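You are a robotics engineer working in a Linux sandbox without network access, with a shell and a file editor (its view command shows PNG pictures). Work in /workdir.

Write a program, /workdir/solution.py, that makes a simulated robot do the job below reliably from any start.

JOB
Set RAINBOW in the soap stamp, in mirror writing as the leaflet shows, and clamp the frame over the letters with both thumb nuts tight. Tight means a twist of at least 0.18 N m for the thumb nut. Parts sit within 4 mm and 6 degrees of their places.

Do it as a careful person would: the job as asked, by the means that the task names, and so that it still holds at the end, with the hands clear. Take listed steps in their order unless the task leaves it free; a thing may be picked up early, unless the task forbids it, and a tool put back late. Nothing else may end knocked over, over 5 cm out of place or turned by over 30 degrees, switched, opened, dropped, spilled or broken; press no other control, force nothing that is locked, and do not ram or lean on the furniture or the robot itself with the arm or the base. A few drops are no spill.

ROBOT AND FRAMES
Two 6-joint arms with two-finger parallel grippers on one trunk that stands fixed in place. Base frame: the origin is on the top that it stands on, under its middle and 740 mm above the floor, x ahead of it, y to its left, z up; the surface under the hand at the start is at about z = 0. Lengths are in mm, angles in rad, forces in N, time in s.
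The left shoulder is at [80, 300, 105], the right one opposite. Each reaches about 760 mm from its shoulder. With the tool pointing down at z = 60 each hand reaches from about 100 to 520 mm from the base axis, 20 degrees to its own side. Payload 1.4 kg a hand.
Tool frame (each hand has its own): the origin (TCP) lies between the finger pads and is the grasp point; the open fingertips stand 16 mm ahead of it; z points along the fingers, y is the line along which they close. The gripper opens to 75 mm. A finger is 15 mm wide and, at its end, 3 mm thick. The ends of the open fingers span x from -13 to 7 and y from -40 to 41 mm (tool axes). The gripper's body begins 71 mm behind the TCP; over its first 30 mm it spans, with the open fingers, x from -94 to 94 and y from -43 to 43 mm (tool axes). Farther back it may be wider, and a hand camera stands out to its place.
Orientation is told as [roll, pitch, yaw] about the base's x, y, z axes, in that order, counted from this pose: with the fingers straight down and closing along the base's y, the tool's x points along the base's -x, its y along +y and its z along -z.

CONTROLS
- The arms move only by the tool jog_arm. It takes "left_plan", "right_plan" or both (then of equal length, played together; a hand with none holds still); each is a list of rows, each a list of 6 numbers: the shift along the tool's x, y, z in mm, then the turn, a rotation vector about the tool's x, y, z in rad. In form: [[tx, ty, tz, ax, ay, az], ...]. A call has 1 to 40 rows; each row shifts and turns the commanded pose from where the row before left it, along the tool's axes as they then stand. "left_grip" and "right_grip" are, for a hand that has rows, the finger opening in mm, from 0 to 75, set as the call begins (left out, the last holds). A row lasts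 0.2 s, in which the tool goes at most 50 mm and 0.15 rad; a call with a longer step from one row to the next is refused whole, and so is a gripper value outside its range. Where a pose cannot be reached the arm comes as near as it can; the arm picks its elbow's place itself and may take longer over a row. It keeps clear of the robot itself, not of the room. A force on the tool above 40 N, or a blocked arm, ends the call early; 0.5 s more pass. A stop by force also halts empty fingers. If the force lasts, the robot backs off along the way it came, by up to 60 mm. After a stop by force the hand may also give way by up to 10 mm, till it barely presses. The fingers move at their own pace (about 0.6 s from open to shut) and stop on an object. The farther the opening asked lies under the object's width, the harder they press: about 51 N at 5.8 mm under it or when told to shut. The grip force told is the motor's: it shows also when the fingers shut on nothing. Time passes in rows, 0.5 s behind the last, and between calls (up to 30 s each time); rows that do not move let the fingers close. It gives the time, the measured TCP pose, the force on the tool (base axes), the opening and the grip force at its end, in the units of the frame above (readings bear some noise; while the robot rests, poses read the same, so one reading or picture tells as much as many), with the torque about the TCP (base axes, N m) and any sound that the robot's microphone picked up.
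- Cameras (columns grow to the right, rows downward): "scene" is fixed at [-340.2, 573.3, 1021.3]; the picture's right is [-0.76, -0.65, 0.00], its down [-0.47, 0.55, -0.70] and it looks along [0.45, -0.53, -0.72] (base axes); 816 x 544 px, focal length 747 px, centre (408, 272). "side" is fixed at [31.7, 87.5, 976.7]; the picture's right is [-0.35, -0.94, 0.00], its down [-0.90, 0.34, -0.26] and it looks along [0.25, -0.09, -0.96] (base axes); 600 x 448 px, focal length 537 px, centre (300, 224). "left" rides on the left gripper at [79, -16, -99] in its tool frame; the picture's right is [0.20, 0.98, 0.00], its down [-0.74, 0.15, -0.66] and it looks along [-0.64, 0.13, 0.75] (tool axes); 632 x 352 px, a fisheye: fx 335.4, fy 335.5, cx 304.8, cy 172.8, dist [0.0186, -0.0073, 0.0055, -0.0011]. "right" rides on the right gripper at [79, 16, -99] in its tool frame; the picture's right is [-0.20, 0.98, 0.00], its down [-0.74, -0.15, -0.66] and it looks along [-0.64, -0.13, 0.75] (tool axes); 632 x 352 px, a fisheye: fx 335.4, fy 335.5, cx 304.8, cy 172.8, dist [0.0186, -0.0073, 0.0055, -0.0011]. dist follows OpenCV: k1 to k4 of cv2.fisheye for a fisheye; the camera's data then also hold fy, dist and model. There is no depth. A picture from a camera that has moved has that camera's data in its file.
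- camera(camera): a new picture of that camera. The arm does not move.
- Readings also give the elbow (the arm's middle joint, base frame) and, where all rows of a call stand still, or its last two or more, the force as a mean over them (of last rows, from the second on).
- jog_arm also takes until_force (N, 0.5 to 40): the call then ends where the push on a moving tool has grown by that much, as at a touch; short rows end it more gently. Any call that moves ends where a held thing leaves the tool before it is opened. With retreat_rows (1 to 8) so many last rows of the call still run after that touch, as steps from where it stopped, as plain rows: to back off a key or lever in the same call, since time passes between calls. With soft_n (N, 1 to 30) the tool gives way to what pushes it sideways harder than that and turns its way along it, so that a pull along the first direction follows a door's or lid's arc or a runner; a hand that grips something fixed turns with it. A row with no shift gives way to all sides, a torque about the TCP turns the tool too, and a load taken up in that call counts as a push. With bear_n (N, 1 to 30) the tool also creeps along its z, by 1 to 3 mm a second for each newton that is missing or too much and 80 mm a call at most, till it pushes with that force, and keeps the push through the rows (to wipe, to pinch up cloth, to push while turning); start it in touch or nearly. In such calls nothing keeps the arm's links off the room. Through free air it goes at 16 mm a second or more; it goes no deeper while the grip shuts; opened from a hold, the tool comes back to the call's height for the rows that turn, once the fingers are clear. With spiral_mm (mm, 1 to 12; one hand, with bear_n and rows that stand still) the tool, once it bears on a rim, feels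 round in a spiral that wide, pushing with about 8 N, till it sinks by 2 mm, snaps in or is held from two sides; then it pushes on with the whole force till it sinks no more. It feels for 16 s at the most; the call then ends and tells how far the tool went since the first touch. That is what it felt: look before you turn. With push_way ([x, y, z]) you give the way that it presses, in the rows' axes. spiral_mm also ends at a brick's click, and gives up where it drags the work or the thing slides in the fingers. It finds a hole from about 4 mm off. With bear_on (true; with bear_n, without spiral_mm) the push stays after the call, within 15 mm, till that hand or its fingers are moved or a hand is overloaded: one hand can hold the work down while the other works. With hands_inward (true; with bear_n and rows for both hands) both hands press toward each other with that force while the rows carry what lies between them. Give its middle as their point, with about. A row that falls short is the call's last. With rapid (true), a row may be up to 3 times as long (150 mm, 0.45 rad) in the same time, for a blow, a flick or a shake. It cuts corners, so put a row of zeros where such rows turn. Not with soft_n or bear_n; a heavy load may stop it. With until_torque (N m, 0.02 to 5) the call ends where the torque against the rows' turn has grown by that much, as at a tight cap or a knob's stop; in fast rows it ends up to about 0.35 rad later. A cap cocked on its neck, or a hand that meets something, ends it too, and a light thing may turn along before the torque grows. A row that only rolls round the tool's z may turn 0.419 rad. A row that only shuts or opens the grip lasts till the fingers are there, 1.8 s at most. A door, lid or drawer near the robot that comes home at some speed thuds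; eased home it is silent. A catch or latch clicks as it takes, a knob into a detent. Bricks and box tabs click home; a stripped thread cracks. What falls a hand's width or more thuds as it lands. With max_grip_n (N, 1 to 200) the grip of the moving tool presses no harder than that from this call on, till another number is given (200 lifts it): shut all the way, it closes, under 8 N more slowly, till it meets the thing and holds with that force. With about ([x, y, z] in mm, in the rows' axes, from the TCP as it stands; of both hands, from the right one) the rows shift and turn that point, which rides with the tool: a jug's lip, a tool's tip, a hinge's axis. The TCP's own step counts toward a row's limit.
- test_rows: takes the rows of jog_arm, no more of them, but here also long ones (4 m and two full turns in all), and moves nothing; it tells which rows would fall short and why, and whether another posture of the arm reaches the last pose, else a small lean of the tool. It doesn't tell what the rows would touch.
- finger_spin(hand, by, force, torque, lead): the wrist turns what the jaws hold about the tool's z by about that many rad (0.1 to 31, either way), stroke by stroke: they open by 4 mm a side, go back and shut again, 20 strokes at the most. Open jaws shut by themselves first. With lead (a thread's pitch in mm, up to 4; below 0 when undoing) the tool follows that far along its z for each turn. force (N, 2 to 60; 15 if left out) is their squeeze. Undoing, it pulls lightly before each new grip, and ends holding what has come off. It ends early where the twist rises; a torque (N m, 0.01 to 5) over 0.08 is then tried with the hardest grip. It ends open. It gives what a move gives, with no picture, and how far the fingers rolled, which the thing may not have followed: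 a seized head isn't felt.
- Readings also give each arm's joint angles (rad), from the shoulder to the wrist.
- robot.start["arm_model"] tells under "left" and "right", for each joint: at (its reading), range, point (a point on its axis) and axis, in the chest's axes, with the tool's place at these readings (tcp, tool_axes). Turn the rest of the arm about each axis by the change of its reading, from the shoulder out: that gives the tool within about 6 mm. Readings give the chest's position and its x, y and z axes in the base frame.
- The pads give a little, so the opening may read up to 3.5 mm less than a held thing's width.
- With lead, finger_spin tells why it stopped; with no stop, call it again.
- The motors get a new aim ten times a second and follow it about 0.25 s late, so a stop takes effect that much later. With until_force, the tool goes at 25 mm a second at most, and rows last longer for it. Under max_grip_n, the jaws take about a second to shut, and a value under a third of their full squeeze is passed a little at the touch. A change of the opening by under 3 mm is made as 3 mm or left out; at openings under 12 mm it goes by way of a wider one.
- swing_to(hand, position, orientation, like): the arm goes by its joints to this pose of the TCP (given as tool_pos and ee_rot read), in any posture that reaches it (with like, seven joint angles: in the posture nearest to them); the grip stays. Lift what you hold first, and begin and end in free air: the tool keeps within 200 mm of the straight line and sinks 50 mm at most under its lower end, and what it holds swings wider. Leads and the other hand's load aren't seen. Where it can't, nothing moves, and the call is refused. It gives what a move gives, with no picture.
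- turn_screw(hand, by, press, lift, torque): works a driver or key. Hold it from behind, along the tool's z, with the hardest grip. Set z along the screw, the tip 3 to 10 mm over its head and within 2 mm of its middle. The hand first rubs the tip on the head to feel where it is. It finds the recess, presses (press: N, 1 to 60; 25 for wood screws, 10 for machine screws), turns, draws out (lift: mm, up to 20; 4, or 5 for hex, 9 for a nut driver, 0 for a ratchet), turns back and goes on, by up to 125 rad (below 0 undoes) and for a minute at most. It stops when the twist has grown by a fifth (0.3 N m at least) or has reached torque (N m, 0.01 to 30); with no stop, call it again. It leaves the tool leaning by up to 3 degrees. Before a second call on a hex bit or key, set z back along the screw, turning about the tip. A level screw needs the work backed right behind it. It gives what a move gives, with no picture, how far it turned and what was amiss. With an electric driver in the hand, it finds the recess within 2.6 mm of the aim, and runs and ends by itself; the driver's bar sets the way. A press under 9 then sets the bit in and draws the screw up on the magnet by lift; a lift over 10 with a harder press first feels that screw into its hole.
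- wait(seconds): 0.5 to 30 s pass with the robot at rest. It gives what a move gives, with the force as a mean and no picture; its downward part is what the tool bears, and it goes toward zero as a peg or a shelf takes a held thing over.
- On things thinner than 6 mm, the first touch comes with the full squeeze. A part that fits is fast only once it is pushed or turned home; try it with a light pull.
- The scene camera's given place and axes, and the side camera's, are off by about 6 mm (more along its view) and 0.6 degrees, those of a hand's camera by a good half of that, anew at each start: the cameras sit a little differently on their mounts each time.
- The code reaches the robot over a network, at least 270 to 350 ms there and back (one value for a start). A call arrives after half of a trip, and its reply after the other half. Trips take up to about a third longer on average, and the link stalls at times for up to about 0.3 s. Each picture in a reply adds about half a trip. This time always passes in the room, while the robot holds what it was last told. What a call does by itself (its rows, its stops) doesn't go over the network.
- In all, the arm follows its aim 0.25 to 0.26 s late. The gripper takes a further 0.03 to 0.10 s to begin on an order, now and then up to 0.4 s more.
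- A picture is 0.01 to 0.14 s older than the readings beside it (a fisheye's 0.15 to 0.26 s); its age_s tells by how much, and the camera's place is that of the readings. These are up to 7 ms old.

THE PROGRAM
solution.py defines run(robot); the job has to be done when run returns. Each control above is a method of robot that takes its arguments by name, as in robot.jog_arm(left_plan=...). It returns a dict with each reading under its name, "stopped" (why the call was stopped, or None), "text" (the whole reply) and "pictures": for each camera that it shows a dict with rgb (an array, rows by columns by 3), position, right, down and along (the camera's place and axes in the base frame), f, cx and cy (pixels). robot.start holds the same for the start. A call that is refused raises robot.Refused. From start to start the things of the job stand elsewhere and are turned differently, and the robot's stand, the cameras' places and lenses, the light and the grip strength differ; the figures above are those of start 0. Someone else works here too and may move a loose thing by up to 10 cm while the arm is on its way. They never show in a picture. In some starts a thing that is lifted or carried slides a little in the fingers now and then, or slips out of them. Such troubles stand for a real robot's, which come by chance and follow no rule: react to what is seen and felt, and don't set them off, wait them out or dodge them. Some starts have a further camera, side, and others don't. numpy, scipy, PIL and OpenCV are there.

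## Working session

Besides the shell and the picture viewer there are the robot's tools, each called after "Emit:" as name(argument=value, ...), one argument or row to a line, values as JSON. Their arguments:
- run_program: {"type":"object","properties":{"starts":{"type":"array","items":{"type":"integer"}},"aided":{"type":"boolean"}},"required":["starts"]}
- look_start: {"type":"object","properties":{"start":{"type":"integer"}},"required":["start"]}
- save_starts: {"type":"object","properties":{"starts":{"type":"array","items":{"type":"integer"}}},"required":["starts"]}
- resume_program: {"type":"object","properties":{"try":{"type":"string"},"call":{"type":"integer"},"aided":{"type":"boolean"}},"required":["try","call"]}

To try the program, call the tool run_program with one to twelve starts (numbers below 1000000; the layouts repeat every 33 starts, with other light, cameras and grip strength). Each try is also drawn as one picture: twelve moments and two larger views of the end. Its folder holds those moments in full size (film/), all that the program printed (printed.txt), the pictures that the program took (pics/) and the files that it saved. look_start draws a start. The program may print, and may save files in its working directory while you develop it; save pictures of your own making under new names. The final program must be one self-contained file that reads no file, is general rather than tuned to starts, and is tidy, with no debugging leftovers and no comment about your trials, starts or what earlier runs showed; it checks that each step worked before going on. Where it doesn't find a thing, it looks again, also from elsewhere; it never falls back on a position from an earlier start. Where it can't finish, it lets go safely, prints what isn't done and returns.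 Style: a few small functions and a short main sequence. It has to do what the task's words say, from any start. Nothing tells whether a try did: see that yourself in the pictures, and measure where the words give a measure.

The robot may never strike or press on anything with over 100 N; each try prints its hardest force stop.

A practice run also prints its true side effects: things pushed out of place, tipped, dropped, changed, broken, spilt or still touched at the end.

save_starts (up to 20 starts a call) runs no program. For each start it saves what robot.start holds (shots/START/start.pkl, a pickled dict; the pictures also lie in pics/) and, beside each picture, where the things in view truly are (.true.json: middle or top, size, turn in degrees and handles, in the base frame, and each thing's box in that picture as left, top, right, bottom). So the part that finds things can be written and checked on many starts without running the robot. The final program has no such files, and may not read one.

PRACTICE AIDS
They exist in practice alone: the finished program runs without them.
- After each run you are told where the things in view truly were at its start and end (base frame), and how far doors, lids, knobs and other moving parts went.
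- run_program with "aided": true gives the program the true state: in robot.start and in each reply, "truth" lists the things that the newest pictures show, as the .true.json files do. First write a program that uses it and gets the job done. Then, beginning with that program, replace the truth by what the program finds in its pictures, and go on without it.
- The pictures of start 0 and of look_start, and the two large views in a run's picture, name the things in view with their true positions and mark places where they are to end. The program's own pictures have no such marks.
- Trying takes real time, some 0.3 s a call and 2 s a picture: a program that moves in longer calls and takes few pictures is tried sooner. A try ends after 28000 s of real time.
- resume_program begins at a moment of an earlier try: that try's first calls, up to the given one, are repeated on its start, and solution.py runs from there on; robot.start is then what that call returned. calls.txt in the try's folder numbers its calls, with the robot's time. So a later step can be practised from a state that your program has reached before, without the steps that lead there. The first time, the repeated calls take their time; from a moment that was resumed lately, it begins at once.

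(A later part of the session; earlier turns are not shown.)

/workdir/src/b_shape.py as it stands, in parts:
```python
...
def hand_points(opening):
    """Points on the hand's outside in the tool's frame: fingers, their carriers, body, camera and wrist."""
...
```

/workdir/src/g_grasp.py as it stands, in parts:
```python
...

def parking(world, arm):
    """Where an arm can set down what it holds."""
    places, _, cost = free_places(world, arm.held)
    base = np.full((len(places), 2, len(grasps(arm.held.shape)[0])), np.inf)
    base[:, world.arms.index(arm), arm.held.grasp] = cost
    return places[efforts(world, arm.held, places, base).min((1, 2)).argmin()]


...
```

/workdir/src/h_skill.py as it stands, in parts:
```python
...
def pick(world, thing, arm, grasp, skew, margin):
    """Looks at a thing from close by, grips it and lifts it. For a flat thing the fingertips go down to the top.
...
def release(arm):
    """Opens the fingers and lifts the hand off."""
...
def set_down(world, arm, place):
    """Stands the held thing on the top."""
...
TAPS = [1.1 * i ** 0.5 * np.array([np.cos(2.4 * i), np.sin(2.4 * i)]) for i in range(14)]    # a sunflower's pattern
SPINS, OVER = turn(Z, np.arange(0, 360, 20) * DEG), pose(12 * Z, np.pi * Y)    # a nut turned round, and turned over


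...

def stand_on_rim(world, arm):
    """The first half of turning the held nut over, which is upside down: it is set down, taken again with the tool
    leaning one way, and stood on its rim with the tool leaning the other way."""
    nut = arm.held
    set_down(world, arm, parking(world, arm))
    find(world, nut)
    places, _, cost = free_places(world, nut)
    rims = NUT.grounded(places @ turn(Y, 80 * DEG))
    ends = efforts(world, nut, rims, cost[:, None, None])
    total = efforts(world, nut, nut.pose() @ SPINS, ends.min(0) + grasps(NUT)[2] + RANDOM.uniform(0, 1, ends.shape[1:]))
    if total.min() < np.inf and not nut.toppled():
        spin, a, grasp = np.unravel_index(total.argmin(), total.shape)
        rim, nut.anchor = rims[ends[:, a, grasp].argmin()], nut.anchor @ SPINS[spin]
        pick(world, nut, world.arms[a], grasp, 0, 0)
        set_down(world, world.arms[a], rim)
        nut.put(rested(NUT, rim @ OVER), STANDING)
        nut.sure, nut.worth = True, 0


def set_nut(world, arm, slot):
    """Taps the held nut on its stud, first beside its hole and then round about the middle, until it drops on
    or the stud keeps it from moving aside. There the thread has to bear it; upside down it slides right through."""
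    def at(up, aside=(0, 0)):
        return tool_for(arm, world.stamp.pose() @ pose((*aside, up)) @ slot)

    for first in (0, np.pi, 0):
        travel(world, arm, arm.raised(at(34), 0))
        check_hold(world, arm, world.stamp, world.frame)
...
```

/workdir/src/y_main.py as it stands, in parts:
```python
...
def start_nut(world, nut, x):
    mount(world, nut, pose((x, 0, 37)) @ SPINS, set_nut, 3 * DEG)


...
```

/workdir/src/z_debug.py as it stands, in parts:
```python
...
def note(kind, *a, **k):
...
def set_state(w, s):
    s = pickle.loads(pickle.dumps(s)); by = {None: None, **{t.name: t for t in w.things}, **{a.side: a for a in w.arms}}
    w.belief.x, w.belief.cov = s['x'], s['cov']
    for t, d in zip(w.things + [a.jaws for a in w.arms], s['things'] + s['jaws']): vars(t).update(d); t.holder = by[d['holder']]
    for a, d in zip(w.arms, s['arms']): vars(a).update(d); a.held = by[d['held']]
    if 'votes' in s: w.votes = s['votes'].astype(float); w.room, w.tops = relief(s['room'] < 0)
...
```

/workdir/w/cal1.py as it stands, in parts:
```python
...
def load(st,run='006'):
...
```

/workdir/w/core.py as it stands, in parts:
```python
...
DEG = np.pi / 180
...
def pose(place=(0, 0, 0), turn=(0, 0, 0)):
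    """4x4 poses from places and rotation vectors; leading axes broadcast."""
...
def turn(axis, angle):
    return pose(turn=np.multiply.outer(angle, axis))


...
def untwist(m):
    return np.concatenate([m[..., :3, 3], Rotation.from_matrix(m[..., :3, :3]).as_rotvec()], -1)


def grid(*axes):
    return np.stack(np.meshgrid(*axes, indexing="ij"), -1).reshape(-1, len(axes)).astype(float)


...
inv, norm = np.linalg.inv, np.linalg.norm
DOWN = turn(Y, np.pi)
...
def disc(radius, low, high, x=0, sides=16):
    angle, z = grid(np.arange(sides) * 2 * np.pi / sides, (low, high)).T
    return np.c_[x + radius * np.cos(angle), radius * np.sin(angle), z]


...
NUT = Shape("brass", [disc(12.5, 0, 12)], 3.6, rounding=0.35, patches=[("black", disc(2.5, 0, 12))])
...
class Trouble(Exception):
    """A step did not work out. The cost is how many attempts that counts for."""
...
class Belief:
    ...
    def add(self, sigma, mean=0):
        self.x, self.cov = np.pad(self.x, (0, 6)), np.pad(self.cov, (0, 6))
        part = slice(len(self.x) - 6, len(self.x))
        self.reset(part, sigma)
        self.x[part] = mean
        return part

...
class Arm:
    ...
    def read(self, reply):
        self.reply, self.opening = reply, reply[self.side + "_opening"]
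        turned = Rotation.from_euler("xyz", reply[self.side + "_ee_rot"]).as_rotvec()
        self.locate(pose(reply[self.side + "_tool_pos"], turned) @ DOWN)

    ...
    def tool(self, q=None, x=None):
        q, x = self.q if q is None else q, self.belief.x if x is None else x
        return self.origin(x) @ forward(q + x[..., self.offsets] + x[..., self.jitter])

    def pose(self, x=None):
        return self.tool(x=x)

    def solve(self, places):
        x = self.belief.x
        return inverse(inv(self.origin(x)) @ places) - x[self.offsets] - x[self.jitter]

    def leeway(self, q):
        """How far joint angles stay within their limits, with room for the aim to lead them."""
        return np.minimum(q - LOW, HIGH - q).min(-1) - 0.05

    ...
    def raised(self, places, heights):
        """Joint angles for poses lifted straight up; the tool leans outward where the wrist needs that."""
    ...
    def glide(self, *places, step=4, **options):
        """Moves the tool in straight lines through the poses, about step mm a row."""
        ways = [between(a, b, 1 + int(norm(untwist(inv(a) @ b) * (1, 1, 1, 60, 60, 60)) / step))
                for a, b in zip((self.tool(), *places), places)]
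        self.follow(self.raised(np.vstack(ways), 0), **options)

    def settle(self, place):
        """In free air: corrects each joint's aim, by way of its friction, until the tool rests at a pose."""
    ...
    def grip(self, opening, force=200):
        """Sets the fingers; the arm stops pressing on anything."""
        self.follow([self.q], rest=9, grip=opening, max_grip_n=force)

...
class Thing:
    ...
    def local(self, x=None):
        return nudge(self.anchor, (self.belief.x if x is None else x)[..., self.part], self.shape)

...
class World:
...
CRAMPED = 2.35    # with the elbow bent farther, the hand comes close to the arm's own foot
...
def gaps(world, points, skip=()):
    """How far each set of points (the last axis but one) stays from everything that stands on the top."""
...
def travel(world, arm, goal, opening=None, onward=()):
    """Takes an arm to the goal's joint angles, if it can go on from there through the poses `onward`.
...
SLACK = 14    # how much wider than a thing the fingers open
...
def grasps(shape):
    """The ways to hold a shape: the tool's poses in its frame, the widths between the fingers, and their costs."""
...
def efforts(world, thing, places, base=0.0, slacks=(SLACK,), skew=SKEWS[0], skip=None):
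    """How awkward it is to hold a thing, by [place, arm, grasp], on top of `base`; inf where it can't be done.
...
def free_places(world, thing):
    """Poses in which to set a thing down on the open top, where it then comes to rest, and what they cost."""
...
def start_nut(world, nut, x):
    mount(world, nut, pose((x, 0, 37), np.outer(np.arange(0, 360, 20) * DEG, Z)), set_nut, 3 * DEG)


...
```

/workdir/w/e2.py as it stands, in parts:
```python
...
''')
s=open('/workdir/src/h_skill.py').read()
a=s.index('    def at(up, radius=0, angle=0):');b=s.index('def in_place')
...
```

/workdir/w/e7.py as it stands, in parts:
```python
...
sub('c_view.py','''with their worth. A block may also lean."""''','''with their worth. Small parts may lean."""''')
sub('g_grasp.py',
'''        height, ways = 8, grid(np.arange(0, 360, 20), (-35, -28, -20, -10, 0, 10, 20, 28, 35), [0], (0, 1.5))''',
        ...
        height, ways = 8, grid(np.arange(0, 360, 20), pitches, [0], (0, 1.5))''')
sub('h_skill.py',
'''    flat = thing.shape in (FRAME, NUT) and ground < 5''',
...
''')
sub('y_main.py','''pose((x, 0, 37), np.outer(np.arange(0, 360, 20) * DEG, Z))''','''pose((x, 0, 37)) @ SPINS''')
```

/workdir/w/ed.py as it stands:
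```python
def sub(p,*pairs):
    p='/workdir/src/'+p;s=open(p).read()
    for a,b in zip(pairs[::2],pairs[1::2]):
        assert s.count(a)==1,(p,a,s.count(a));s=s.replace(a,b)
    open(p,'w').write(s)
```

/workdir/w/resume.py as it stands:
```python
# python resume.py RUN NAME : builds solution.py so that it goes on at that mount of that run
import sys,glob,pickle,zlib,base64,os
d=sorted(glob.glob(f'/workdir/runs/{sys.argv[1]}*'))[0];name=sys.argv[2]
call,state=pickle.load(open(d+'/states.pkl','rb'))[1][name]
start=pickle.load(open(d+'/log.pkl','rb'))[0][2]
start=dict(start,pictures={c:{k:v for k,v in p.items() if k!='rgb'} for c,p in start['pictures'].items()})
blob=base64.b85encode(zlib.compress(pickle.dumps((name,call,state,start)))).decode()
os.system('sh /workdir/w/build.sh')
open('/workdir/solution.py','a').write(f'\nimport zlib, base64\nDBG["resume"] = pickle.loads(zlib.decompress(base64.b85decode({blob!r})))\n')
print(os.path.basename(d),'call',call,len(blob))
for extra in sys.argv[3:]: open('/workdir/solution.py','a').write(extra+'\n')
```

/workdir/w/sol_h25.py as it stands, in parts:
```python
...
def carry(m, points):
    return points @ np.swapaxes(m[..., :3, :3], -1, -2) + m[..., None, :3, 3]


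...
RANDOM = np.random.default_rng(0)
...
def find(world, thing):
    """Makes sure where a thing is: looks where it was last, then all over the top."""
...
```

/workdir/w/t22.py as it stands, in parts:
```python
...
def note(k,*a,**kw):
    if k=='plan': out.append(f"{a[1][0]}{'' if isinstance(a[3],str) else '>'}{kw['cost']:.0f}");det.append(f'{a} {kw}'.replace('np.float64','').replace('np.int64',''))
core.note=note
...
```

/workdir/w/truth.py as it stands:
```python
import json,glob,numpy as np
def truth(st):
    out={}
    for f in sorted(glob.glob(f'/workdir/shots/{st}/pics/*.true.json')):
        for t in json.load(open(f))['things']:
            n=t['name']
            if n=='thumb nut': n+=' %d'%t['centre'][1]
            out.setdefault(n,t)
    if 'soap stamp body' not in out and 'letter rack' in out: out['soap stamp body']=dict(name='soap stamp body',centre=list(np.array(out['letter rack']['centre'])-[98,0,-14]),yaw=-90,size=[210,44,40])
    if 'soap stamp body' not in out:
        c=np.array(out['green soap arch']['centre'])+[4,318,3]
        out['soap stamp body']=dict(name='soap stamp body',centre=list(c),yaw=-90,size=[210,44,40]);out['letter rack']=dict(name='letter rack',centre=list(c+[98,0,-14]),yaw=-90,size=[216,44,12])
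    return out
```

```bash
cd /workdir; sed -n '1,/mount nut 2/p' runs/057_start204/dbg.txt | sed -E 's/(stamp|rack|frame|[RAINBOW])(!!)? [-.0-9m/]+ ?//g; s/\[[+-][.0-9]+\] ?//g' | cut -c1-210; python - <<'EOF'
import pickle
log=pickle.load(open('/workdir/runs/057_start204/log.pkl','rb'));last=None
for i,(n,k,r) in enumerate(log):
    if isinstance(r,dict) and n=='camera':
        t=[(x['centre'],x['yaw'],x['tilt']) for x in r.get('truth',[]) if 'nut' in x['name'] and abs(x['centre'][0]-156)+abs(x['centre'][1]-137)>3]
        if t!=last and i<700: print(i,t)
        last=t
EOF
```

```text
==== mount nut 1 at call 307
plan nut 1 right 374 direct cost=2.1 skew=0 direct=2.1 least=1.6 tool=[[-0.0, -0.0, -1.0], [0.0, 0.0, 18.0]]
#0 c314 look r [387. -42.  75.] ['nut 1']: nut 1!! .00m.01/1/.00/16 ?nut 1[416,-6].79 nut 1 .80m.75/.96/.88/2
trouble nut 1 is not where it was
plan nut 1 left 76 [230.  90.   0.] cost=6.7 skew=0 direct=inf least=1.6 tool=[[-0.1, -0.1, -1.0], [1.3, 1.1, 17.8]]
#1 c322 look l [409. -16.  73.] ['nut 1']: nut 1 .93m.83/1/.90/1
grip nut 1 [-0.16 -0.01 -1.68  0.    0.    0.  ] [0.6, -3.6, 9.9]
#2 c332 look l [233.  91.  50.] ['nut 1']: nut 1 .83m.69/.94/.80/2 nut 2 .90m.74/.74/.94/1
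hold nut 1 24.1 [ 1.2  -0.2  -0.39  0.   -0.04 -0.  ]
#3 c336 look l [236.  86.  69.] ['nut 1']: nut 1 .93m.81/1/.85/0 nut 2 .93m.75/.75/.92/3
plan nut 1 right 164 direct cost=1.8 skew=0 direct=1.8 least=1.6 tool=[[-0.0, 0.0, -1.0], [0.0, -0.0, 18.0]]
#4 c343 look r [232.  92.  71.] ['nut 1']: nut 1 .88m.77/1/.73/0 nut 2 .90m.79/1/.95/7
grip nut 1 [ 0.46  0.07 -0.    0.   -0.   -0.  ] [3.3, 5.1, 8.6]
#5 c356 look r [ 216. -177.   90.] ['nut 1', 'stamp', 'frame']: nut 1 .71m.67/.96/.95/4 
hold nut 1 24.9 [-0.01  0.29 -0.83 -0.    0.05 -0.  ]
#6 c358 look r [ 217. -177.   67.] ['nut 1', 'stamp', 'frame']: nut 1 .67m.65/.96/.89/0 
hold nut 1 24.9 [-0.05  0.23 -0.82 -0.    0.06 -0.  ]
tap [-4.34 -2.49] [-4.78 -3.99] 2.8
tap [0. 0.] [0.89 1.91] 2.8
tap [-0.81  0.74] [-0.21 -0.02] 2.8
tap [ 0.14 -1.55] [ 0.28 -1.78] -3.7
borne 2.8 -5.8 [1.2, -0.1, 7.2]
#7 c386 look r [140.  72.  52.] ['nut 1']: nut 1 .70m.64/.95/.95/0 nut 2 .78m.60/.49/.72/3
hold nut 1 24.9 [-0.16  0.37 -0.65  0.    0.05 -0.  ]
#8 c390 look r [146.  71.  67.] ['nut 1']: nut 1 .81m.74/1/.67/1 nut 2 .75m.67/.74/.82/6
#9 c397 look l [172. 102.  58.] ['nut 1']: nut 1 .51m.58/1/.76/2 nut 2 .66m.57/.86/.46/4
grip nut 1 [-3.39  0.74 -1.29 -0.   -0.02 -0.  ] [2.7, 1.9, 11.2]
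#10 c409 look l [231. 173.  55.] ['nut 1']: nut 1 .72m.67/.95/.65/3 nut 2 .88m.66/.60/.78/5
hold nut 1 24.8 [ 2.07 -0.15  2.58 -0.    0.02  0.  ]
#11 c413 look l [229. 174.  72.] ['nut 1']: nut 1 .82m.64/1/.47/1 ?nut 1[228,174]L.80 nut 1 .78m.71/1/.74/0 nut 2 .92m.79/.98/.89/3
trouble a nut was upside down
#12 c416 look l [217. 170. 113.] ['nut 1']: nut 1 .82m.73/1/.79/2 ?nut 1[230,174]L.76 ?nut 1[152,145]L.57 ?nut 1[152,144]L.57 ?nut 1[227,168].56 ?nut 1[227,169].54 nut 2 .62m.55/.56/.89/3
plan nut 1 right 24 [335.  75.   2.] cost=10.1 skew=0 direct=inf least=1.6 tool=[[-0.7, 0.0, -0.7], [6.7, 0.0, 15.4]]
#13 c422 look r [178. 146.  53.] ['nut 1']: nut 1 .32m.48/1/.79/5 ?nut 1[287,7].71 nut 1 .81m.74/.98/.61/4 nut 2!! .77m.61/.66/.35/4 ?nut 2[157,141].68 ?nut 2[230,174]L.52 ?nut 2[156,139]L.41 ?nut 2[230,176].39
trouble nut 1 is not where it was
plan nut 1 right 375 direct cost=4.7 skew=0 direct=4.7 least=1.6 tool=[[-0.0, -0.0, -1.0], [0.0, 0.0, 19.5]]
#14 c426 look r [297.   9.  73.] ['nut 1']: ?nut 2[230,172]L.65 nut 2 .61m.55/.65/.70/0
trouble nut 1 is not where it was
#15 c433 look l [281.   7. 115.] ['nut 1']: 
#16 c440 look r [281.   9.  84.] ['nut 1']: nut 2 .71m.69/1/.77/4 ?nut 2[154,137].80 nut 2 .75m.75/1/.88/3 ?nut 1[229,173]L.78 nut 1 .83m.75/1/.76/1
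plan nut 1 right 294 [320.  75.   2.] cost=10.0 skew=0 direct=inf least=1.6 tool=[[0.7, -0.0, -0.7], [-6.7, 0.0, 15.4]]
#17 c443 look r [181. 149.  57.] ['nut 1']: nut 1!! .25m.47/1/.92/1 ?nut 1[294,2].63 nut 1!! .51m.55/.97/.42/6 ?nut 1[296,0].62 ?nut 1[237,175]L.51 ?nut 1[284,9]L.44 ?nut 1[229,173].41 nut 2!! .91m.61/.45/.44/4
trouble nut 1 is not where it was
#18 c450 look l [225. 173. 115.] ['nut 1']: nut 2 .88m.50/.21/1/0 ?nut 1[219,166]L.75 nut 1!! .84m.72/1/.48/0 ?nut 1[228,171].52 nut 1!! .59m.50/1/.27/0
#19 c453 look l [223. 170. 115.] ['nut 1']: ?nut 1[217,167]L.78 nut 1 .88m.75/1/.60/0
plan nut 1 left 270 [275.  90.   2.] cost=10.0 skew=0 direct=inf least=1.6 tool=[[-0.8, 0.0, -0.6], [8.1, -0.0, 13.9]]
#20 c456 look l [260. 189.  67.] ['nut 1']: nut 1 .67m.65/1/.54/0
grip nut 1 [ 0.24  0.2  -2.3   0.   -0.    0.  ] [0.4, 0.1, -2.0]
#21 c467 look l [278.  95.  53.] ['nut 1']: nut 1 .61m.60/.95/.61/1 nut 2 .57m.62/1/.72/4
hold nut 1 25.1 [ 0.65  0.21  2.33  0.    0.02 -0.  ]
#22 c471 look l [275. 100.  68.] ['nut 1']: nut 1 .59m.63/1/.84/3 ?nut 1[274,98].70 nut 1 .66m.68/1/.88/0 nut 2 .65m.67/1/.77/1
plan nut 1 right 254 direct cost=2.0 skew=0 direct=2.0 least=1.6 tool=[[-0.0, 0.0, -1.0], [0.0, -0.0, 18.0]]
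#23 c478 look r [274.  97.  72.] ['nut 1']: nut 1 .88m.78/1/.77/1
grip nut 1 [-0.75  0.03  0.2   0.    0.   -0.  ] [1.7, 2.7, 8.9]
#24 c491 look r [ 217. -179.   87.] ['nut 1', 'stamp', 'frame']: nut 1 .63m.61/.96/.90/3 
hold nut 1 24.8 [ 0.12  0.33 -1.13  0.    0.05 -0.  ]
#25 c493 look r [ 214. -180.   64.] ['nut 1', 'stamp', 'frame']: nut 1 .64m.62/.96/.92/0 
hold nut 1 24.8 [ 0.03  0.32 -1.07  0.    0.06 -0.  ]
tap [-4.34 -2.49] [-3.62 -2.61] 3.1
tap [0. 0.] [ 0.41 -0.41] 3.2
tap [-0.81  0.74] [-0.78  0.17] 3.0
tap [ 0.14 -1.55] [ 0.38 -1.96] -3.9
borne 3.2 -5.5 [-0.4, 0.5, 6.8]
#26 c517 look r [230.  88.  47.] ['nut 1']: nut 1 .60m.59/.96/.87/0 nut 2 .79m.75/1/.91/6
hold nut 1 24.6 [-0.07  0.34 -0.95  0.    0.05 -0.  ]
#27 c521 look r [234.  85.  64.] ['nut 1']: nut 1 .82m.75/1/.87/0 nut 2 .82m.76/1/.94/0
#28 c527 look l [260. 126.  56.] ['nut 1']: nut 1!! .49m.55/1/.41/2 ?nut 1[312,-22].67 nut 1 .62m.63/.86/.87/5 nut 2 .50m.58/1/.77/5
trouble nut 1 is not where it was
trouble no way to take nut 1
#29 c533 look r [310. -23. 116.] ['nut 1']: nut 2 .68m.63/.72/.96/2 ?rack[313,-89].65 ?rack[313,-66].56 ?nut 1[229,89].79 nut 1 .77m.76/1/.98/1
plan nut 1 right 464 direct cost=1.9 skew=0 direct=1.9 least=1.6 tool=[[0.0, -0.0, -1.0], [-0.0, 0.0, 18.0]]
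#30 c536 look r [228.  90.  74.] ['nut 1']: nut 1 .87m.78/1/.76/1
grip nut 1 [ 1.85  1.4   0.32 -0.    0.01  0.  ] [0.6, 1.7, 6.6]
#31 c549 look r [ 214. -181.   87.] ['nut 1', 'stamp', 'frame']: nut 1 .71m.65/.95/.84/3 ?rack[313,-92].49
hold nut 1 24.8 [-1.62  0.25 -0.95  0.    0.05 -0.  ]
#32 c551 look r [ 213. -181.   65.] ['nut 1', 'stamp', 'frame']: nut 1 .71m.66/.95/.84/0 ?rack[315,-103].41
hold nut 1 24.8 [-1.78  0.28 -0.81 -0.    0.05  0.  ]
tap [-4.33 -2.5 ] [-3.61 -1.95] 2.8
tap [0. 0.] [ 0.34 -0.36] 3.1
tap [-0.81  0.74] [-0.43  0.59] 2.6
tap [ 0.14 -1.55] [ 0.53 -1.42] -3.4
borne 3.1 -6.0 [1.9, 0.4, 4.5]
#33 c575 look r [ 112. -122.   51.] ['nut 1']: nut 1 .72m.66/.95/.93/0 ?rack[313,-93].64 
hold nut 1 24.8 [-1.74  0.32 -0.81  0.    0.04 -0.  ]
#34 c579 look r [ 117. -119.   70.] ['nut 1']: ?rack[314,-93].64 ?rack[314,-87].64 ?rack[313,-35].59 ?rack[313,-146].58 nut 1 .87m.79/1/.77/1
#35 c586 look l [108. -71.  52.] ['nut 1']: nut 1 .39m.50/1/.80/1
grip nut 1 [-0.78  1.28 -1.21 -0.   -0.    0.  ] [-1.8, 5.7, 11.1]
#36 c596 look l [242.  97.  56.] ['nut 1']: nut 1!! .72m.64/.94/.40/3 nut 2 .93m.80/1/.86/4
#37 c597 look l [242.  97.  55.] ['nut 1']: nut 1!! .65m.61/.96/.40/1 nut 2 .89m.78/1/.76/1
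#38 c598 look l [242.  97.  55.] ['nut 1']: nut 1!! .70m.62/.92/.35/1 nut 2 .87m.77/1/.81/0
#39 c602 look l [241.  96.  77.] ['nut 1']: nut 1!! .82m.64/.97/.42/2 ?nut 1[242,91]L.83 nut 1 .84m.77/.97/.62/1 nut 2 .95m.81/1/.83/1
trouble a nut was upside down
#40 c605 look l [236.  93. 115.] ['nut 1']: nut 1 .77m.70/1/.67/1 ?nut 1[242,93]L.76 nut 1 .81m.72/1/.65/1
plan nut 1 left 298 [230. 105.   2.] cost=10.1 skew=0 direct=inf least=1.6 tool=[[0.8, -0.0, -0.6], [-8.1, 0.0, 13.9]]
#41 c608 look l [204.  67.  65.] ['nut 1']: nut 1 .38m.53/1/.70/1 ?nut 1[280,4].63 ?nut 1[241,93]L.57 ?nut 1[152,121]L.57 ?nut 1[155,119]L.57 ?nut 1[287,4].45 ?nut 1[300,-45].45 ?nut 1[285,-50]L.39 nut 2 .70m.6
grip nut 1 [-1.57 -0.77 -1.87  0.    0.   -0.  ] [1.6, -3.4, -1.0]
#42 c619 look l [239. 106.  52.] ['nut 1']: nut 1 .88m.76/.97/.76/1 nut 2 .62m.64/1/.92/10
hold nut 1 24.8 [ 0.68 -0.06  1.2   0.    0.01  0.01]
#43 c623 look l [231. 108.  69.] ['nut 1']: nut 1 .96m.84/1/1/0 nut 2 .72m.69/1/.94/1
plan nut 1 right 314 direct cost=2.5 skew=0 direct=2.5 least=1.6 tool=[[-0.0, -0.0, -1.0], [0.0, 0.0, 18.0]]
#44 c630 look r [226. 106.  73.] ['nut 1']: nut 1 .91m.79/1/.73/0 nut 2 .86m.75/.90/.89/1
grip nut 1 [-2.09  1.15  0.03 -0.   -0.01  0.  ] [2.1, 3.2, 4.3]
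#45 c643 look r [ 218. -177.   89.] ['nut 1', 'stamp', 'frame']: nut 1 .85m.74/.95/.85/5 
hold nut 1 23.9 [ 2.74  0.07 -1.24  0.    0.06  0.  ]
#46 c645 look r [ 219. -178.   65.] ['nut 1', 'stamp', 'frame']: nut 1 .80m.71/.95/.75/0 
hold nut 1 23.9 [ 2.74  0.1  -1.32 -0.    0.06  0.  ]
tap [-4.33 -2.5 ] [-4.17 -2.84] 3.5
tap [0. 0.] [ 2.43 -2.18] 3.2
tap [-0.81  0.74] [-1.57  2.32] 3.3
tap [ 0.14 -1.55] [-0.17  0.31] 0.7
borne 3.5 0.5 [3.0, 0.4, 14.2]
#47 c668 look r [ 214. -179.   99.] ['nut 1', 'stamp']: nut 1 .85m.77/1/.70/3
after nut 1 True [ 0.2  -0.45  0.23 -0.01 -0.04 -0.  ]
==== mount nut 2 at call 668
314 [([416.0, -6.0, 6.0], -102.0, 180)]
332 [([234.0, 90.0, 37.0], 49.0, 180)]
336 [([235.0, 90.0, 6.0], 48.0, 180)]
356 [([219.0, -177.0, 78.0], 11.0, 179)]
358 [([220.0, -177.0, 55.0], 11.0, 177)]
386 [([143.0, 74.0, 39.0], 50.0, 177)]
390 [([143.0, 76.0, 6.0], 50.0, 180)]
409 [([225.0, 168.0, 43.0], -88.0, 101)]
413 [([226.0, 170.0, 12.0], -59.0, 90)]
467 [([277.0, 89.0, 43.0], 79.0, 161)]
471 [([274.0, 94.0, 6.0], 78.0, 180)]
491 [([221.0, -179.0, 76.0], -32.0, 179)]
493 [([218.0, -179.0, 52.0], -32.0, 177)]
517 [([232.0, 90.0, 35.0], 8.0, 177)]
521 []
549 [([219.0, -179.0, 76.0], -89.0, 179)]
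551 [([219.0, -179.0, 54.0], -89.0, 176)]
575 [([114.0, -119.0, 39.0], -29.0, 177)]
579 [([113.0, -121.0, 6.0], -29.0, 180)]
596 [([239.0, 90.0, 44.0], 110.0, 101)]
597 [([238.0, 90.0, 44.0], 110.0, 101)]
598 [([238.0, 90.0, 43.0], 110.0, 101)]
602 [([239.0, 89.0, 12.0], 122.0, 90)]
619 [([234.0, 102.0, 40.0], 158.0, 16)]
623 [([229.0, 106.0, 6.0], 160.0, 0)]
643 [([218.0, -179.0, 77.0], 141.0, 1)]
645 [([219.0, -179.0, 54.0], 140.0, 3)]
668 [([217.0, -178.0, 43.0], 140.0, 0)]
684 [([217.0, -178.0, 43.0], 140.0, 0), ([217.0, 0.0, 76.0], 3.0, 1)]
686 [([217.0, -178.0, 43.0], 140.0, 0), ([216.0, -2.0, 52.0], 2.0, 3)]
698 [([216.0, -178.0, 43.0], 139.0, 0), ([216.0, -2.0, 43.0], 2.0, 0)]
```

```bash
cd /workdir/w; python - <<'EOF'
from ed import sub
import re
s=open('/workdir/src/h_skill.py').read()
old=s[s.index('def stand_on_rim'):s.index('def set_nut')]
sub('h_skill.py',old,'''def turn_over(world, arm):
    """Rolls the held nut over on the open top, first onto its rim and then onto its other face. For each of these
    strokes the fingers take it anew, leaning back about the line along which they close."""
    def at(lean, height):
        return pose(height * Z, lean * DEG * Y) @ DOWN @ pose(-10 * Z)

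    spots, _, cost = free_places(world, arm.held)
    leaning = [at(lean, 8) for lean in (-42, 0, 35)]
    used = norm(grasps(NUT)[0][:, None] - leaning, axis=(2, 3)).min(1) < 0.01
    cost = cost + efforts(world, arm.held, spots, np.where(used, 0, np.inf))[:, world.arms.index(arm), used].sum(1)
    if cost.min() == np.inf:
        raise Trouble(f"there is no room to turn {arm.held.name} over")
    spot = spots[cost.argmin()]
    flat = spot @ at(0, 4.5) @ pose(-arm.held.local()[:3, 3] * (1, 1, 0))
    travel(world, arm, arm.raised(flat, 35), onward=spot @ leaning)
    arm.glide(flat)
    for back, start, ahead, end in ((-42, 5, 38, 11), (-35, 12.5, 28, 8)):
        arm.grip(25 + SLACK)
        arm.glide(pose(5 * Z) @ arm.tool(), spot @ at(back, start + 5))
        arm.settle(spot @ at(back, start + 5))
        arm.glide(spot @ at(back, start), step=2)
        arm.grip(0, 40)
        note("rolling", arm.opening, untwist(inv(spot @ at(back, start)) @ arm.tool()), arm.reply[arm.side + "_contact_force"])
        arm.glide(spot @ at(back, 20), spot @ at(ahead, 20))
        arm.settle(spot @ at(ahead, 17))
        arm.glide(spot @ at(ahead, end), step=2)
        note("rolled", arm.opening, untwist(inv(spot @ at(ahead, end)) @ arm.tool()), arm.reply[arm.side + "_contact_force"])
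    release(arm)


''','''                stand_on_rim(world, arm)
''','''                turn_over(world, arm)
''','''SPINS, OVER = turn(Z, np.arange(0, 360, 20) * DEG), pose(12 * Z, np.pi * Y)    # a nut turned round, and turned over
''','','''    leaning = [at(lean, 8) for lean in (-42, 0, 35)]
    used = norm(grasps(NUT)[0][:, None] - leaning, axis=(2, 3)).min(1) < 0.01''','''    swing = [at(lean, 8) for lean in (0, -42, 35)]
    used = norm(grasps(NUT)[0][:, None] - swing, axis=(2, 3)).min(1) < 0.01''','onward=spot @ leaning','onward=spot @ swing')
sub('y_main.py','''pose((x, 0, 37)) @ SPINS''','''pose((x, 0, 37), np.outer(np.arange(0, 360, 20) * DEG, Z))''')
EOF
cat > t37.py <<'EOF'
# is there a spot to roll a nut over, for each arm, in recorded layouts
from lib import *
import core,fake
exec(open('/workdir/src/z_debug.py').read().split('def get_state')[1].join(['def get_state','']).split('_look, _mount')[0])
for d in sorted(glob.glob('/workdir/runs/05[03]*')):
    call,state=pickle.load(open(d+'/states.pkl','rb'))[1]['nut 1']
    class R: start=fake.fat(pickle.load(open(d+'/log.pkl','rb'))[0][2])
    w=World(R);set_state(w,state);t=w.nuts[0];o=[]
    at=lambda lean,height:pose(height * Z, lean * DEG * Y) @ DOWN @ pose(-10 * Z)
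    used = norm(grasps(NUT)[0][:, None] - [at(lean, 8) for lean in (0, -42, 35)], axis=(2, 3)).min(1) < 0.01
    for rep in range(2):
        spots,_,cost=free_places(w,t)
        c=cost[:,None]+efforts(w,t,spots,np.where(used,0,np.inf))[:,:,used].sum(2)
        o+=[(np.isfinite(c[:,a]).sum(),c[:,a].min().round(1)) for a in (0,1)]
    print(d[-8:],used.sum(),' '.join(f'{n}/{c}' for n,c in o))
EOF
export OMP_NUM_THREADS=1; python t37.py; cat >> ../src/z_debug.py <<'EOF'
EOF
python resume.py 056_start204 "nut 1" "DBG['resync']=1" "tighten=STEPS['tightening the nuts']=lambda w:None"
```

```text
_start66 3 0/inf 0/inf 0/inf 0/inf
_start69 3 0/inf 0/inf 0/inf 0/inf
_start71 3 0/inf 0/inf 0/inf 0/inf
_start75 3 0/inf 0/inf 0/inf 0/inf
_start76 3 0/inf 0/inf 0/inf 0/inf
_start80 3 0/inf 0/inf 0/inf 0/inf
_start82 3 0/inf 0/inf 0/inf 0/inf
_start84 3 0/inf 0/inf 0/inf 0/inf
_start86 3 0/inf 0/inf 0/inf 0/inf
_start90 3 0/inf 0/inf 0/inf 0/inf
_start93 3 0/inf 0/inf 0/inf 0/inf
_start94 3 0/inf 0/inf 0/inf 0/inf
start106 3 0/inf 0/inf 0/inf 0/inf
start110 3 0/inf 0/inf 0/inf 0/inf
_start68 3 0/inf 0/inf 0/inf 0/inf
_start87 3 0/inf 0/inf 0/inf 0/inf
_start88 3 0/inf 0/inf 0/inf 0/inf
_start89 3 0/inf 0/inf 0/inf 0/inf
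_start91 3 0/inf 0/inf 0/inf 0/inf
_start92 3 0/inf 0/inf 0/inf 0/inf
_start95 3 0/inf 0/inf 0/inf 0/inf
_start96 3 0/inf 0/inf 0/inf 0/inf
_start97 3 0/inf 0/inf 0/inf 0/inf
_start98 3 0/inf 0/inf 0/inf 0/inf
056_start204 call 304 239582
```

Emit:
resume_program(
  try="055_start204",
  call=332,
  aided=true,
)

```text
start 204: the program ran to its end; ended at 2689 s after 785 calls; force stops 0; side effects: none; picture: runs/058_start204/film.png
truly, at the start (base frame, mm): red letter block middle [314.0, -248.0, 15.0], turned -68.0 degrees; orange letter block middle [79.0, 53.0, 15.0], turned -126.0 degrees; yellow letter block middle [207.0, 122.0, 15.0], turned -120.0 degrees; green letter block middle [382.0, -90.0, 15.0], turned 80.0 degrees; teal letter block middle [385.0, 33.0, 15.0], turned 146.0 degrees; blue letter block middle [379.0, -232.0, 15.0], turned 88.0 degrees; purple letter block middle [366.0, 113.0, 15.0], turned -134.0 degrees; clamp frame middle [318.0, -299.0, 4.0], turned -2.0 degrees; thumb nut middle [387.0, -42.0, 6.0], turned 58.0 degrees; thumb nut middle [156.0, 137.0, 6.0], turned 15.0 degrees; red soap arch middle [298.0, -392.0, 27.0], turned -86.0 degrees; green soap arch middle [213.0, -408.0, 17.0], turned -94.0 degrees; letter rack middle [315.0, -90.0, 6.0], turned -90.0 degrees; yellow soap arch middle [355.0, -550.0, 20.0], turned -93.0 degrees; rainbow leaflet middle [529.0, -550.0, 133.0], turned -90.0 degrees; stamp leaflet middle [537.0, 35.0, 133.0], turned -90.0 degrees
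truly, at the end (base frame, mm): 
Trying again: nut 1 is not where it was.
Trying again: there is no room to turn nut 1 over.
Trying again: there is no room to turn nut 1 over.
Trying again: there is no room to turn nut 1 over.
Trying again: there is no room to turn nut 1 over.
Trying again: there is no room to turn nut 1 over.
Trying again: there is no room to turn nut 1 over.
Trying again: there is no room to turn nut 1 over.
Trying again: there is no room to turn nut 1 over.
Trying again: there is no room to turn nut 1 over.
Trying again: there is no room to turn nut 1 over.
Trying again: there is no room to turn nut 1 over.
Trying again: there is no room to turn nut 1 over.
Trying again: there is no room to turn nut 1 over.
Trying again: there is no room to turn nut 1 over.
Not done: starting the nuts, tightening the nuts (nut 1 could not be put in its place).
cpu 68 MB 217
```

```bash
cd /workdir/w; export OMP_NUM_THREADS=1; python - <<'EOF'
from lib import *
at=lambda lean,height:pose(height * Z, lean * DEG * Y) @ DOWN @ pose(-10 * Z)
for l,h in ((0,8),(-42,8),(35,8),(-42,7.3),(38,13.2),(38,12),(-35,12.5),(28,10)):
    p=carry(at(l,h),hand_points(40));print(l,h,'tips',p[hand_points(40)[:,2]>0,2].min().round(1),'rest',p[hand_points(40)[:,2]<-20,2].min().round(1))
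EOF
sed -i 's/efforts(w,t,spots,/efforts(w,t,pose(2*Z)@spots,/' t37.py; python t37.py
```

```text
0 8 tips 2.0 rest 40.4
-42 8 tips 0.7 rest 14.4
35 8 tips 0.2 rest 7.2
-42 7.3 tips 0.0 rest 13.7
38 13.2 tips 5.4 rest 6.6
38 12 tips 4.2 rest 5.4
-35 12.5 tips 5.2 rest 35.5
28 10 tips 2.4 rest 22.5
_start66 3 3/5.7 14/5.8 3/6.0 12/5.9
_start69 3 0/inf 9/5.6 0/inf 4/5.9
_start71 3 2/10.5 3/8.9 2/8.6 2/9.4
_start75 3 0/inf 5/5.7 0/inf 5/5.5
_start76 3 1/10.8 2/5.6 1/10.8 1/7.6
_start80 3 0/inf 3/5.6 3/10.5 2/5.5
_start82 3 1/9.7 1/12.0 3/7.1 4/6.6
_start84 3 1/10.1 2/8.2 1/12.8 5/5.5
_start86 3 3/6.7 9/5.4 1/6.7 14/5.6
_start90 3 0/inf 3/12.4 0/inf 6/5.7
_start93 3 1/10.9 0/inf 2/8.8 2/13.0
_start94 3 2/6.8 5/6.6 2/6.8 5/6.6
start106 3 0/inf 11/5.6 0/inf 6/6.5
start110 3 0/inf 0/inf 0/inf 1/7.2
_start68 3 2/13.5 6/5.5 0/inf 5/5.7
_start87 3 0/inf 3/6.2 0/inf 4/8.3
_start88 3 3/6.7 7/5.6 2/6.8 14/5.4
_start89 3 1/13.2 4/5.8 0/inf 1/8.3
_start91 3 0/inf 8/5.5 1/10.7 5/5.6
_start92 3 0/inf 2/7.7 0/inf 1/9.0
_start95 3 0/inf 3/7.3 0/inf 4/9.9
_start96 3 3/7.4 9/5.5 4/6.5 5/6.6
_start97 3 3/9.9 2/6.9 2/9.9 6/5.7
_start98 3 1/10.9 4/6.4 0/inf 1/7.5
```

```bash
cd /workdir/w; export OMP_NUM_THREADS=1; cat > t37.py <<'EOF'
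# is there a spot to roll a nut over, for each arm, in recorded layouts
from lib import *
import core,fake
exec(open('/workdir/src/z_debug.py').read().split('def get_state')[1].join(['def get_state','']).split('_look, _mount')[0])
at=lambda lean,height:pose(height * Z, lean * DEG * Y) @ DOWN @ pose(-10 * Z)
def swing_spots(world, arm, tools):
    x, y, yaw = grid(np.arange(90, 420, 20), np.arange(-320, 330, 20), np.arange(0, 360, 20) * DEG).T
    spots = pose(np.c_[x, y, 0 * x], np.outer(yaw, Z))
    q = arm.solve(spots[:, None] @ tools)
    ease = np.min([arm.leeway(q), CRAMPED - q[..., 2], q[..., 2] - 0.8, 1.5 - abs(q[..., 0])], (0, 2))
    ok = (ease > 0) & (gaps(world, carry(spots, disc(30, 2, 10)), [arm.held]) > 0)
    points = np.vstack(carry(tools, hand_points(40)))
    room = gaps(world, carry(spots[ok], points[points[:, 2] < 130]), [arm.held])
    worth = np.minimum(room, 60 * ease[ok])
    return ok.sum(), (worth > 4).sum(), worth.max().round(1), spots[ok][worth.argmax()][:2, 3]
print(len(hand_points(40)))
seen=set()
for d in sorted(glob.glob('/workdir/runs/05[0136]*'))+sorted(glob.glob('/workdir/runs/04[5-8]*')):
    n=int(d.split('start')[1])%33
    m=pickle.load(open(d+'/states.pkl','rb'))[1]
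    if n in seen or not m or 'nut 1' not in m: continue
    seen.add(n);call,state=m['nut 1']
    class R: start=fake.fat(pickle.load(open(d+'/log.pkl','rb'))[0][2])
    w=World(R);set_state(w,state);t0=time.time()
    for a in w.arms: a.held=w.nuts[0]
    print(n,[swing_spots(w,a,np.array([at(0,8),at(-42,7),at(38,12)])) for a in w.arms],round(time.time()-t0,1))
EOF
python t37.py | sed 's/np.int64//g; s/np.float64//g; s/array//g'
```

```text
512
0 [((276), (14), (10.9), ([290.,  20.])), ((417), (65), (15.9), ([350., 180.]))] 2.0
3 [((157), (0), (-2.6), ([190., 120.])), ((327), (68), (17.7), ([370., 200.]))] 1.3
5 [((241), (3), (9.0), ([270., -80.])), ((245), (25), (16.3), ([410., 320.]))] 1.2
9 [((170), (0), (1.7), ([ 350., -180.])), ((283), (32), (12.0), ([370., 280.]))] 1.4
10 [((229), (0), (3.4), ([270., 100.])), ((319), (81), (19.2), ([390., 280.]))] 1.6
14 [((224), (0), (1.5), ([250., 120.])), ((315), (76), (16.4), ([390., 280.]))] 1.2
16 [((211), (2), (6.5), ([270., -80.])), ((184), (6), (10.8), ([350., 320.]))] 1.0
18 [((206), (0), (1.6), ([ 350., -180.])), ((282), (71), (13.8), ([390., 280.]))] 1.2
20 [((215), (17), (10.1), ([290.,  20.])), ((468), (122), (18.6), ([370., 180.]))] 1.5
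24 [((153), (0), (-4.0), ([ 330., -140.])), ((254), (32), (15.5), ([390., 320.]))] 1.1
27 [((255), (1), (7.2), ([270., -80.])), ((223), (4), (14.2), ([370., 320.]))] 1.2
28 [((226), (2), (7.0), ([250.,   0.])), ((257), (12), (8.9), ([270.,   0.]))] 1.3
1 [((243), (5), (9.1), ([270., -80.])), ((226), (11), (15.0), ([350., 320.]))] 1.2
2 [((200), (0), (1.8), ([230., 100.])), ((311), (55), (16.2), ([350., 200.]))] 1.6
4 [((217), (12), (10.5), ([270.,  20.])), ((477), (116), (18.6), ([390., 180.]))] 1.5
6 [((204), (1), (4.2), ([190., 100.])), ((362), (58), (15.5), ([330., 200.]))] 1.6
7 [((171), (0), (1.7), ([ 350., -180.])), ((323), (80), (16.8), ([410., 280.]))] 1.5
8 [((182), (8), (10.0), ([270.,  20.])), ((446), (112), (18.2), ([350., 180.]))] 1.7
11 [((230), (2), (6.9), ([230., -80.])), ((189), (4), (12.0), ([350., 320.]))] 1.4
12 [((217), (0), (3.1), ([230., 120.])), ((358), (66), (20.6), ([370., 200.]))] 1.6
13 [((184), (6), (6.8), ([230.,  80.])), ((405), (59), (15.0), ([350., 180.]))] 1.6
15 [((205), (0), (2.0), ([250., 120.])), ((300), (68), (14.6), ([390., 280.]))] 1.4
17 [((178), (0), (-4.0), ([ 330., -140.])), ((259), (63), (17.9), ([370., 300.]))] 1.0
19 [((280), (2), (8.8), ([270., -80.])), ((253), (13), (16.0), ([390., 320.]))] 1.5
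21 [((271), (2), (8.0), ([ 370., -220.])), ((226), (13), (10.4), ([370., 280.]))] 1.3
22 [((212), (8), (9.0), ([270.,  20.])), ((434), (99), (17.1), ([350., 180.]))] 1.6
23 [((228), (0), (2.2), ([270., 100.])), ((292), (64), (16.3), ([370., 280.]))] 1.2
25 [((238), (0), (1.7), ([270., 100.])), ((288), (56), (13.9), ([390., 280.]))] 1.6
26 [((206), (0), (1.6), ([ 390., -100.])), ((231), (34), (15.9), ([350., 300.]))] 1.2
29 [((255), (0), (2.7), ([230., 120.])), ((339), (44), (17.5), ([390., 280.]))] 1.2
30 [((225), (7), (9.3), ([270.,  20.])), ((410), (86), (13.7), ([330., 180.]))] 1.6
31 [((178), (0), (1.6), ([370., -80.])), ((308), (59), (15.8), ([390., 280.]))] 1.4
32 [((228), (0), (2.6), ([250., 120.])), ((309), (75), (18.4), ([390., 280.]))] 1.2
```

```bash
cd /workdir/w; python - <<'EOF'
from ed import sub
s=open('/workdir/src/h_skill.py').read()
old=s[s.index('def turn_over'):s.index('    arm.glide(flat)')]
sub('h_skill.py',old,'''def pass_to(world, arm, thing):
    """Sets a held thing down for the other arm, which takes it from straight above."""
    set_down(world, thing.holder, parking(world, thing.holder))
    find(world, thing)
    straight = np.where(grasps(thing.shape)[0][:, 2, 2] < -0.99, 0, np.inf)
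    effort = efforts(world, thing, thing.pose()[None], straight)[0, world.arms.index(arm)]
    if effort.min() == np.inf:
        raise Trouble(f"the {arm.side} arm cannot take {thing.name}")
    pick(world, thing, arm, effort.argmin(), 0, 0)


def turn_over(world, nut):
    """Rolls a held nut over on the open top, first onto its rim and then onto its other face. For each of these
    strokes the fingers take it anew, leaning back about the line along which they close."""
    def at(lean, height):
        return pose(height * Z, lean * DEG * Y) @ DOWN @ pose(-10 * Z)

    swing = np.array([at(0, 8), at(-42, 7), at(38, 12)])
    options = [(*roomiest(world, arm, swing), arm) for arm in world.arms]
    room, spot, arm = max(options, key=lambda option: option[0] + 4 * (option[2] is nut.holder))
    note("turn over", [(o[0].round(1), o[1][:2, 3]) for o in options])
    if room < 3:
        raise Trouble(f"there is no room to turn {nut.name} over")
    if arm is not nut.holder:
        pass_to(world, arm, nut)
    flat = spot @ at(0, 4.5) @ pose(-nut.local()[:3, 3] * (1, 1, 0))
    travel(world, arm, arm.raised(flat, 35), onward=spot @ swing)
''','turn_over(world, arm)\n                raise','turn_over(world, arm.held)\n                raise')
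sub('g_grasp.py','''def parking(world, arm):''','''def roomiest(world, arm, tools):
    """The most room that an arm has anywhere on the top for these poses of its tool, and the spot for that."""
    x, y, yaw = grid(np.arange(90, 400, 20), np.arange(-320, 330, 20), np.arange(0, 360, 20) * DEG).T
    spots = pose(np.c_[x, y, 0 * x], np.outer(yaw, Z))
    q = arm.solve(spots[:, None] @ tools)
    room = 60 * np.min([arm.leeway(q), CRAMPED - q[..., 2], q[..., 2] - 0.8, 1.5 - abs(q[..., 0])], (0, 2))
    points = np.vstack([disc(25, 2, 10), *carry(tools, hand_points(40))])
    room[room > 0] = np.minimum(room[room > 0], gaps(world, carry(spots[room > 0], points)))
    best = (room * RANDOM.uniform(0.7, 1, len(room))).argmax()
    return room[best], spots[best]


def parking(world, arm):''')
s=open('t37.py').read()
s=s[:s.index("    for a in w.arms: a.held")]+'''    w.nuts[0].holder=w.arms[0]
    print(n,[(r.round(1),s[:2,3].tolist()) for r,s in (roomiest(w,a,np.array([at(0,8),at(-42,7),at(38,12)])) for a in w.arms)],round(time.time()-t0,1))
'''
open('t37.py','w').write(s)
EOF
export OMP_NUM_THREADS=1; python t37.py | sed 's/np.int64//g; s/np.float64//g; s/array//g';python resume.py 056_start204 "nut 1" "DBG['resync']=1" "STEPS['tightening the nuts']=lambda w:None"
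```

```text
512
0 [((10.9), [290.0, 20.0]), ((15.9), [350.0, 180.0])] 2.0
3 [((-0.0), [350.0, -300.0]), ((17.7), [370.0, 200.0])] 2.1
5 [((5.1), [270.0, -80.0]), ((14.0), [370.0, 320.0])] 2.0
9 [((1.7), [350.0, -180.0]), ((10.5), [390.0, 260.0])] 2.1
10 [((3.4), [270.0, 100.0]), ((19.2), [390.0, 280.0])] 2.1
14 [((1.4), [350.0, -180.0]), ((16.2), [370.0, 280.0])] 1.7
16 [((5.0), [270.0, -100.0]), ((10.8), [350.0, 320.0])] 2.1
18 [((1.6), [350.0, -180.0]), ((13.6), [390.0, 200.0])] 1.5
20 [((10.1), [290.0, 20.0]), ((18.6), [370.0, 180.0])] 1.4
24 [((-0.0), [250.0, -80.0]), ((14.7), [370.0, 300.0])] 1.8
27 [((3.3), [290.0, -100.0]), ((12.0), [390.0, 320.0])] 1.8
28 [((7.0), [250.0, 0.0]), ((8.9), [290.0, 0.0])] 1.3
1 [((5.2), [290.0, -100.0]), ((14.4), [370.0, 320.0])] 1.6
2 [((1.8), [230.0, 100.0]), ((16.2), [350.0, 200.0])] 1.4
4 [((10.5), [270.0, 20.0]), ((17.3), [370.0, 180.0])] 1.4
6 [((4.2), [190.0, 100.0]), ((15.5), [330.0, 200.0])] 1.4
7 [((1.7), [350.0, -180.0]), ((14.9), [390.0, 200.0])] 1.4
8 [((10.0), [270.0, 20.0]), ((18.2), [350.0, 180.0])] 1.4
11 [((6.9), [230.0, -80.0]), ((12.0), [350.0, 320.0])] 1.6
12 [((3.1), [190.0, 100.0]), ((20.6), [370.0, 200.0])] 1.6
13 [((6.5), [210.0, 80.0]), ((15.0), [350.0, 180.0])] 1.3
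15 [((2.0), [250.0, 120.0]), ((12.4), [370.0, 220.0])] 1.5
17 [((1.5), [350.0, -120.0]), ((17.9), [370.0, 300.0])] 1.6
19 [((5.0), [270.0, -80.0]), ((16.0), [390.0, 320.0])] 1.6
21 [((8.0), [370.0, -220.0]), ((10.4), [370.0, 280.0])] 1.8
22 [((9.0), [270.0, 20.0]), ((17.1), [350.0, 180.0])] 1.4
23 [((2.2), [270.0, 100.0]), ((16.0), [350.0, 280.0])] 1.7
25 [((1.7), [270.0, 100.0]), ((13.9), [390.0, 280.0])] 1.7
26 [((1.5), [390.0, -80.0]), ((13.5), [350.0, 320.0])] 1.7
29 [((2.7), [230.0, 120.0]), ((17.5), [390.0, 280.0])] 1.5
30 [((9.3), [270.0, 20.0]), ((13.2), [350.0, 180.0])] 1.4
31 [((1.6), [370.0, -100.0]), ((15.7), [350.0, 200.0])] 1.6
32 [((2.3), [270.0, 100.0]), ((18.4), [390.0, 280.0])] 1.7
056_start204 call 304 239582
```

Emit:
resume_program(
  try="055_start204",
  call=332,
  aided=true,
)

```text
start 204: the program ran to its end; ended at 1423 s after 205 calls; force stops 0; side effects: none; picture: runs/059_start204/film.png
truly, at the start (base frame, mm): red letter block middle [314.0, -248.0, 15.0], turned -68.0 degrees; orange letter block middle [79.0, 53.0, 15.0], turned -126.0 degrees; yellow letter block middle [207.0, 122.0, 15.0], turned -120.0 degrees; green letter block middle [382.0, -90.0, 15.0], turned 80.0 degrees; teal letter block middle [385.0, 33.0, 15.0], turned 146.0 degrees; blue letter block middle [379.0, -232.0, 15.0], turned 88.0 degrees; purple letter block middle [366.0, 113.0, 15.0], turned -134.0 degrees; clamp frame middle [318.0, -299.0, 4.0], turned -2.0 degrees; thumb nut middle [387.0, -42.0, 6.0], turned 58.0 degrees; thumb nut middle [156.0, 137.0, 6.0], turned 15.0 degrees; red soap arch middle [298.0, -392.0, 27.0], turned -86.0 degrees; green soap arch middle [213.0, -408.0, 17.0], turned -94.0 degrees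; letter rack middle [315.0, -90.0, 6.0], turned -90.0 degrees; yellow soap arch middle [355.0, -550.0, 20.0], turned -93.0 degrees; rainbow leaflet middle [529.0, -550.0, 133.0], turned -90.0 degrees; stamp leaflet middle [537.0, 35.0, 133.0], turned -90.0 degrees
truly, at the end (base frame, mm): red letter block middle [217.0, -133.0, 31.0], turned -90.0 degrees; orange letter block middle [217.0, -119.0, 31.0], turned -90.0 degrees; yellow letter block middle [217.0, -107.0, 31.0], turned -90.0 degrees; green letter block middle [217.0, -95.0, 31.0], turned 90.0 degrees; teal letter block middle [217.0, -81.0, 31.0], turned -90.0 degrees; blue letter block middle [217.0, -68.0, 31.0], turned 90.0 degrees; purple letter block middle [217.0, -52.0, 31.0], turned -90.0 degrees; clamp frame middle [217.0, -91.0, 27.0], turned 90.0 degrees; thumb nut middle [354.0, 238.0, 12.0], turned 99.0 degrees; thumb nut middle [156.0, 137.0, 6.0], turned 15.0 degrees; green soap arch middle [213.0, -408.0, 17.0], turned -94.0 degrees; rainbow mould middle [240.0, -550.0, 20.0], turned -90.0 degrees; red soap arch middle [298.0, -392.0, 27.0], turned -86.0 degrees; yellow soap arch middle [355.0, -550.0, 20.0], turned -93.0 degrees; blue soap arch middle [215.0, -690.0, 13.0], turned -85.0 degrees; orange soap arch middle [300.0, -705.0, 24.0], turned -87.0 degrees
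Trying again: nut 1 is not where it was.
Trying again: the right arm was stopped: stopped in row 7 (right hand): the held thing left the tool; the commanded pose is now the measured one.
Trying again: a nut was upside down.
Trying again: the left arm was stopped: stopped in row 9 (left hand): the held thing left the tool; the commanded pose is now the measured one.
Trying again: no way to take nut 1.
Trying again: no way to take nut 1.
Trying again: no way to take nut 1.
Trying again: no way to take nut 1.
Trying again: nut 1 is not where it was.
Trying again: no way to take nut 1.
Trying again: no way to take nut 1.
Trying again: no way to take nut 1.
Trying again: no way to take nut 1.
Trying again: no way to take nut 1.
Trying again: no way to take nut 1.
Not done: starting the nuts, tightening the nuts (nut 1 could not be put in its place).
cpu 57 MB 229
```

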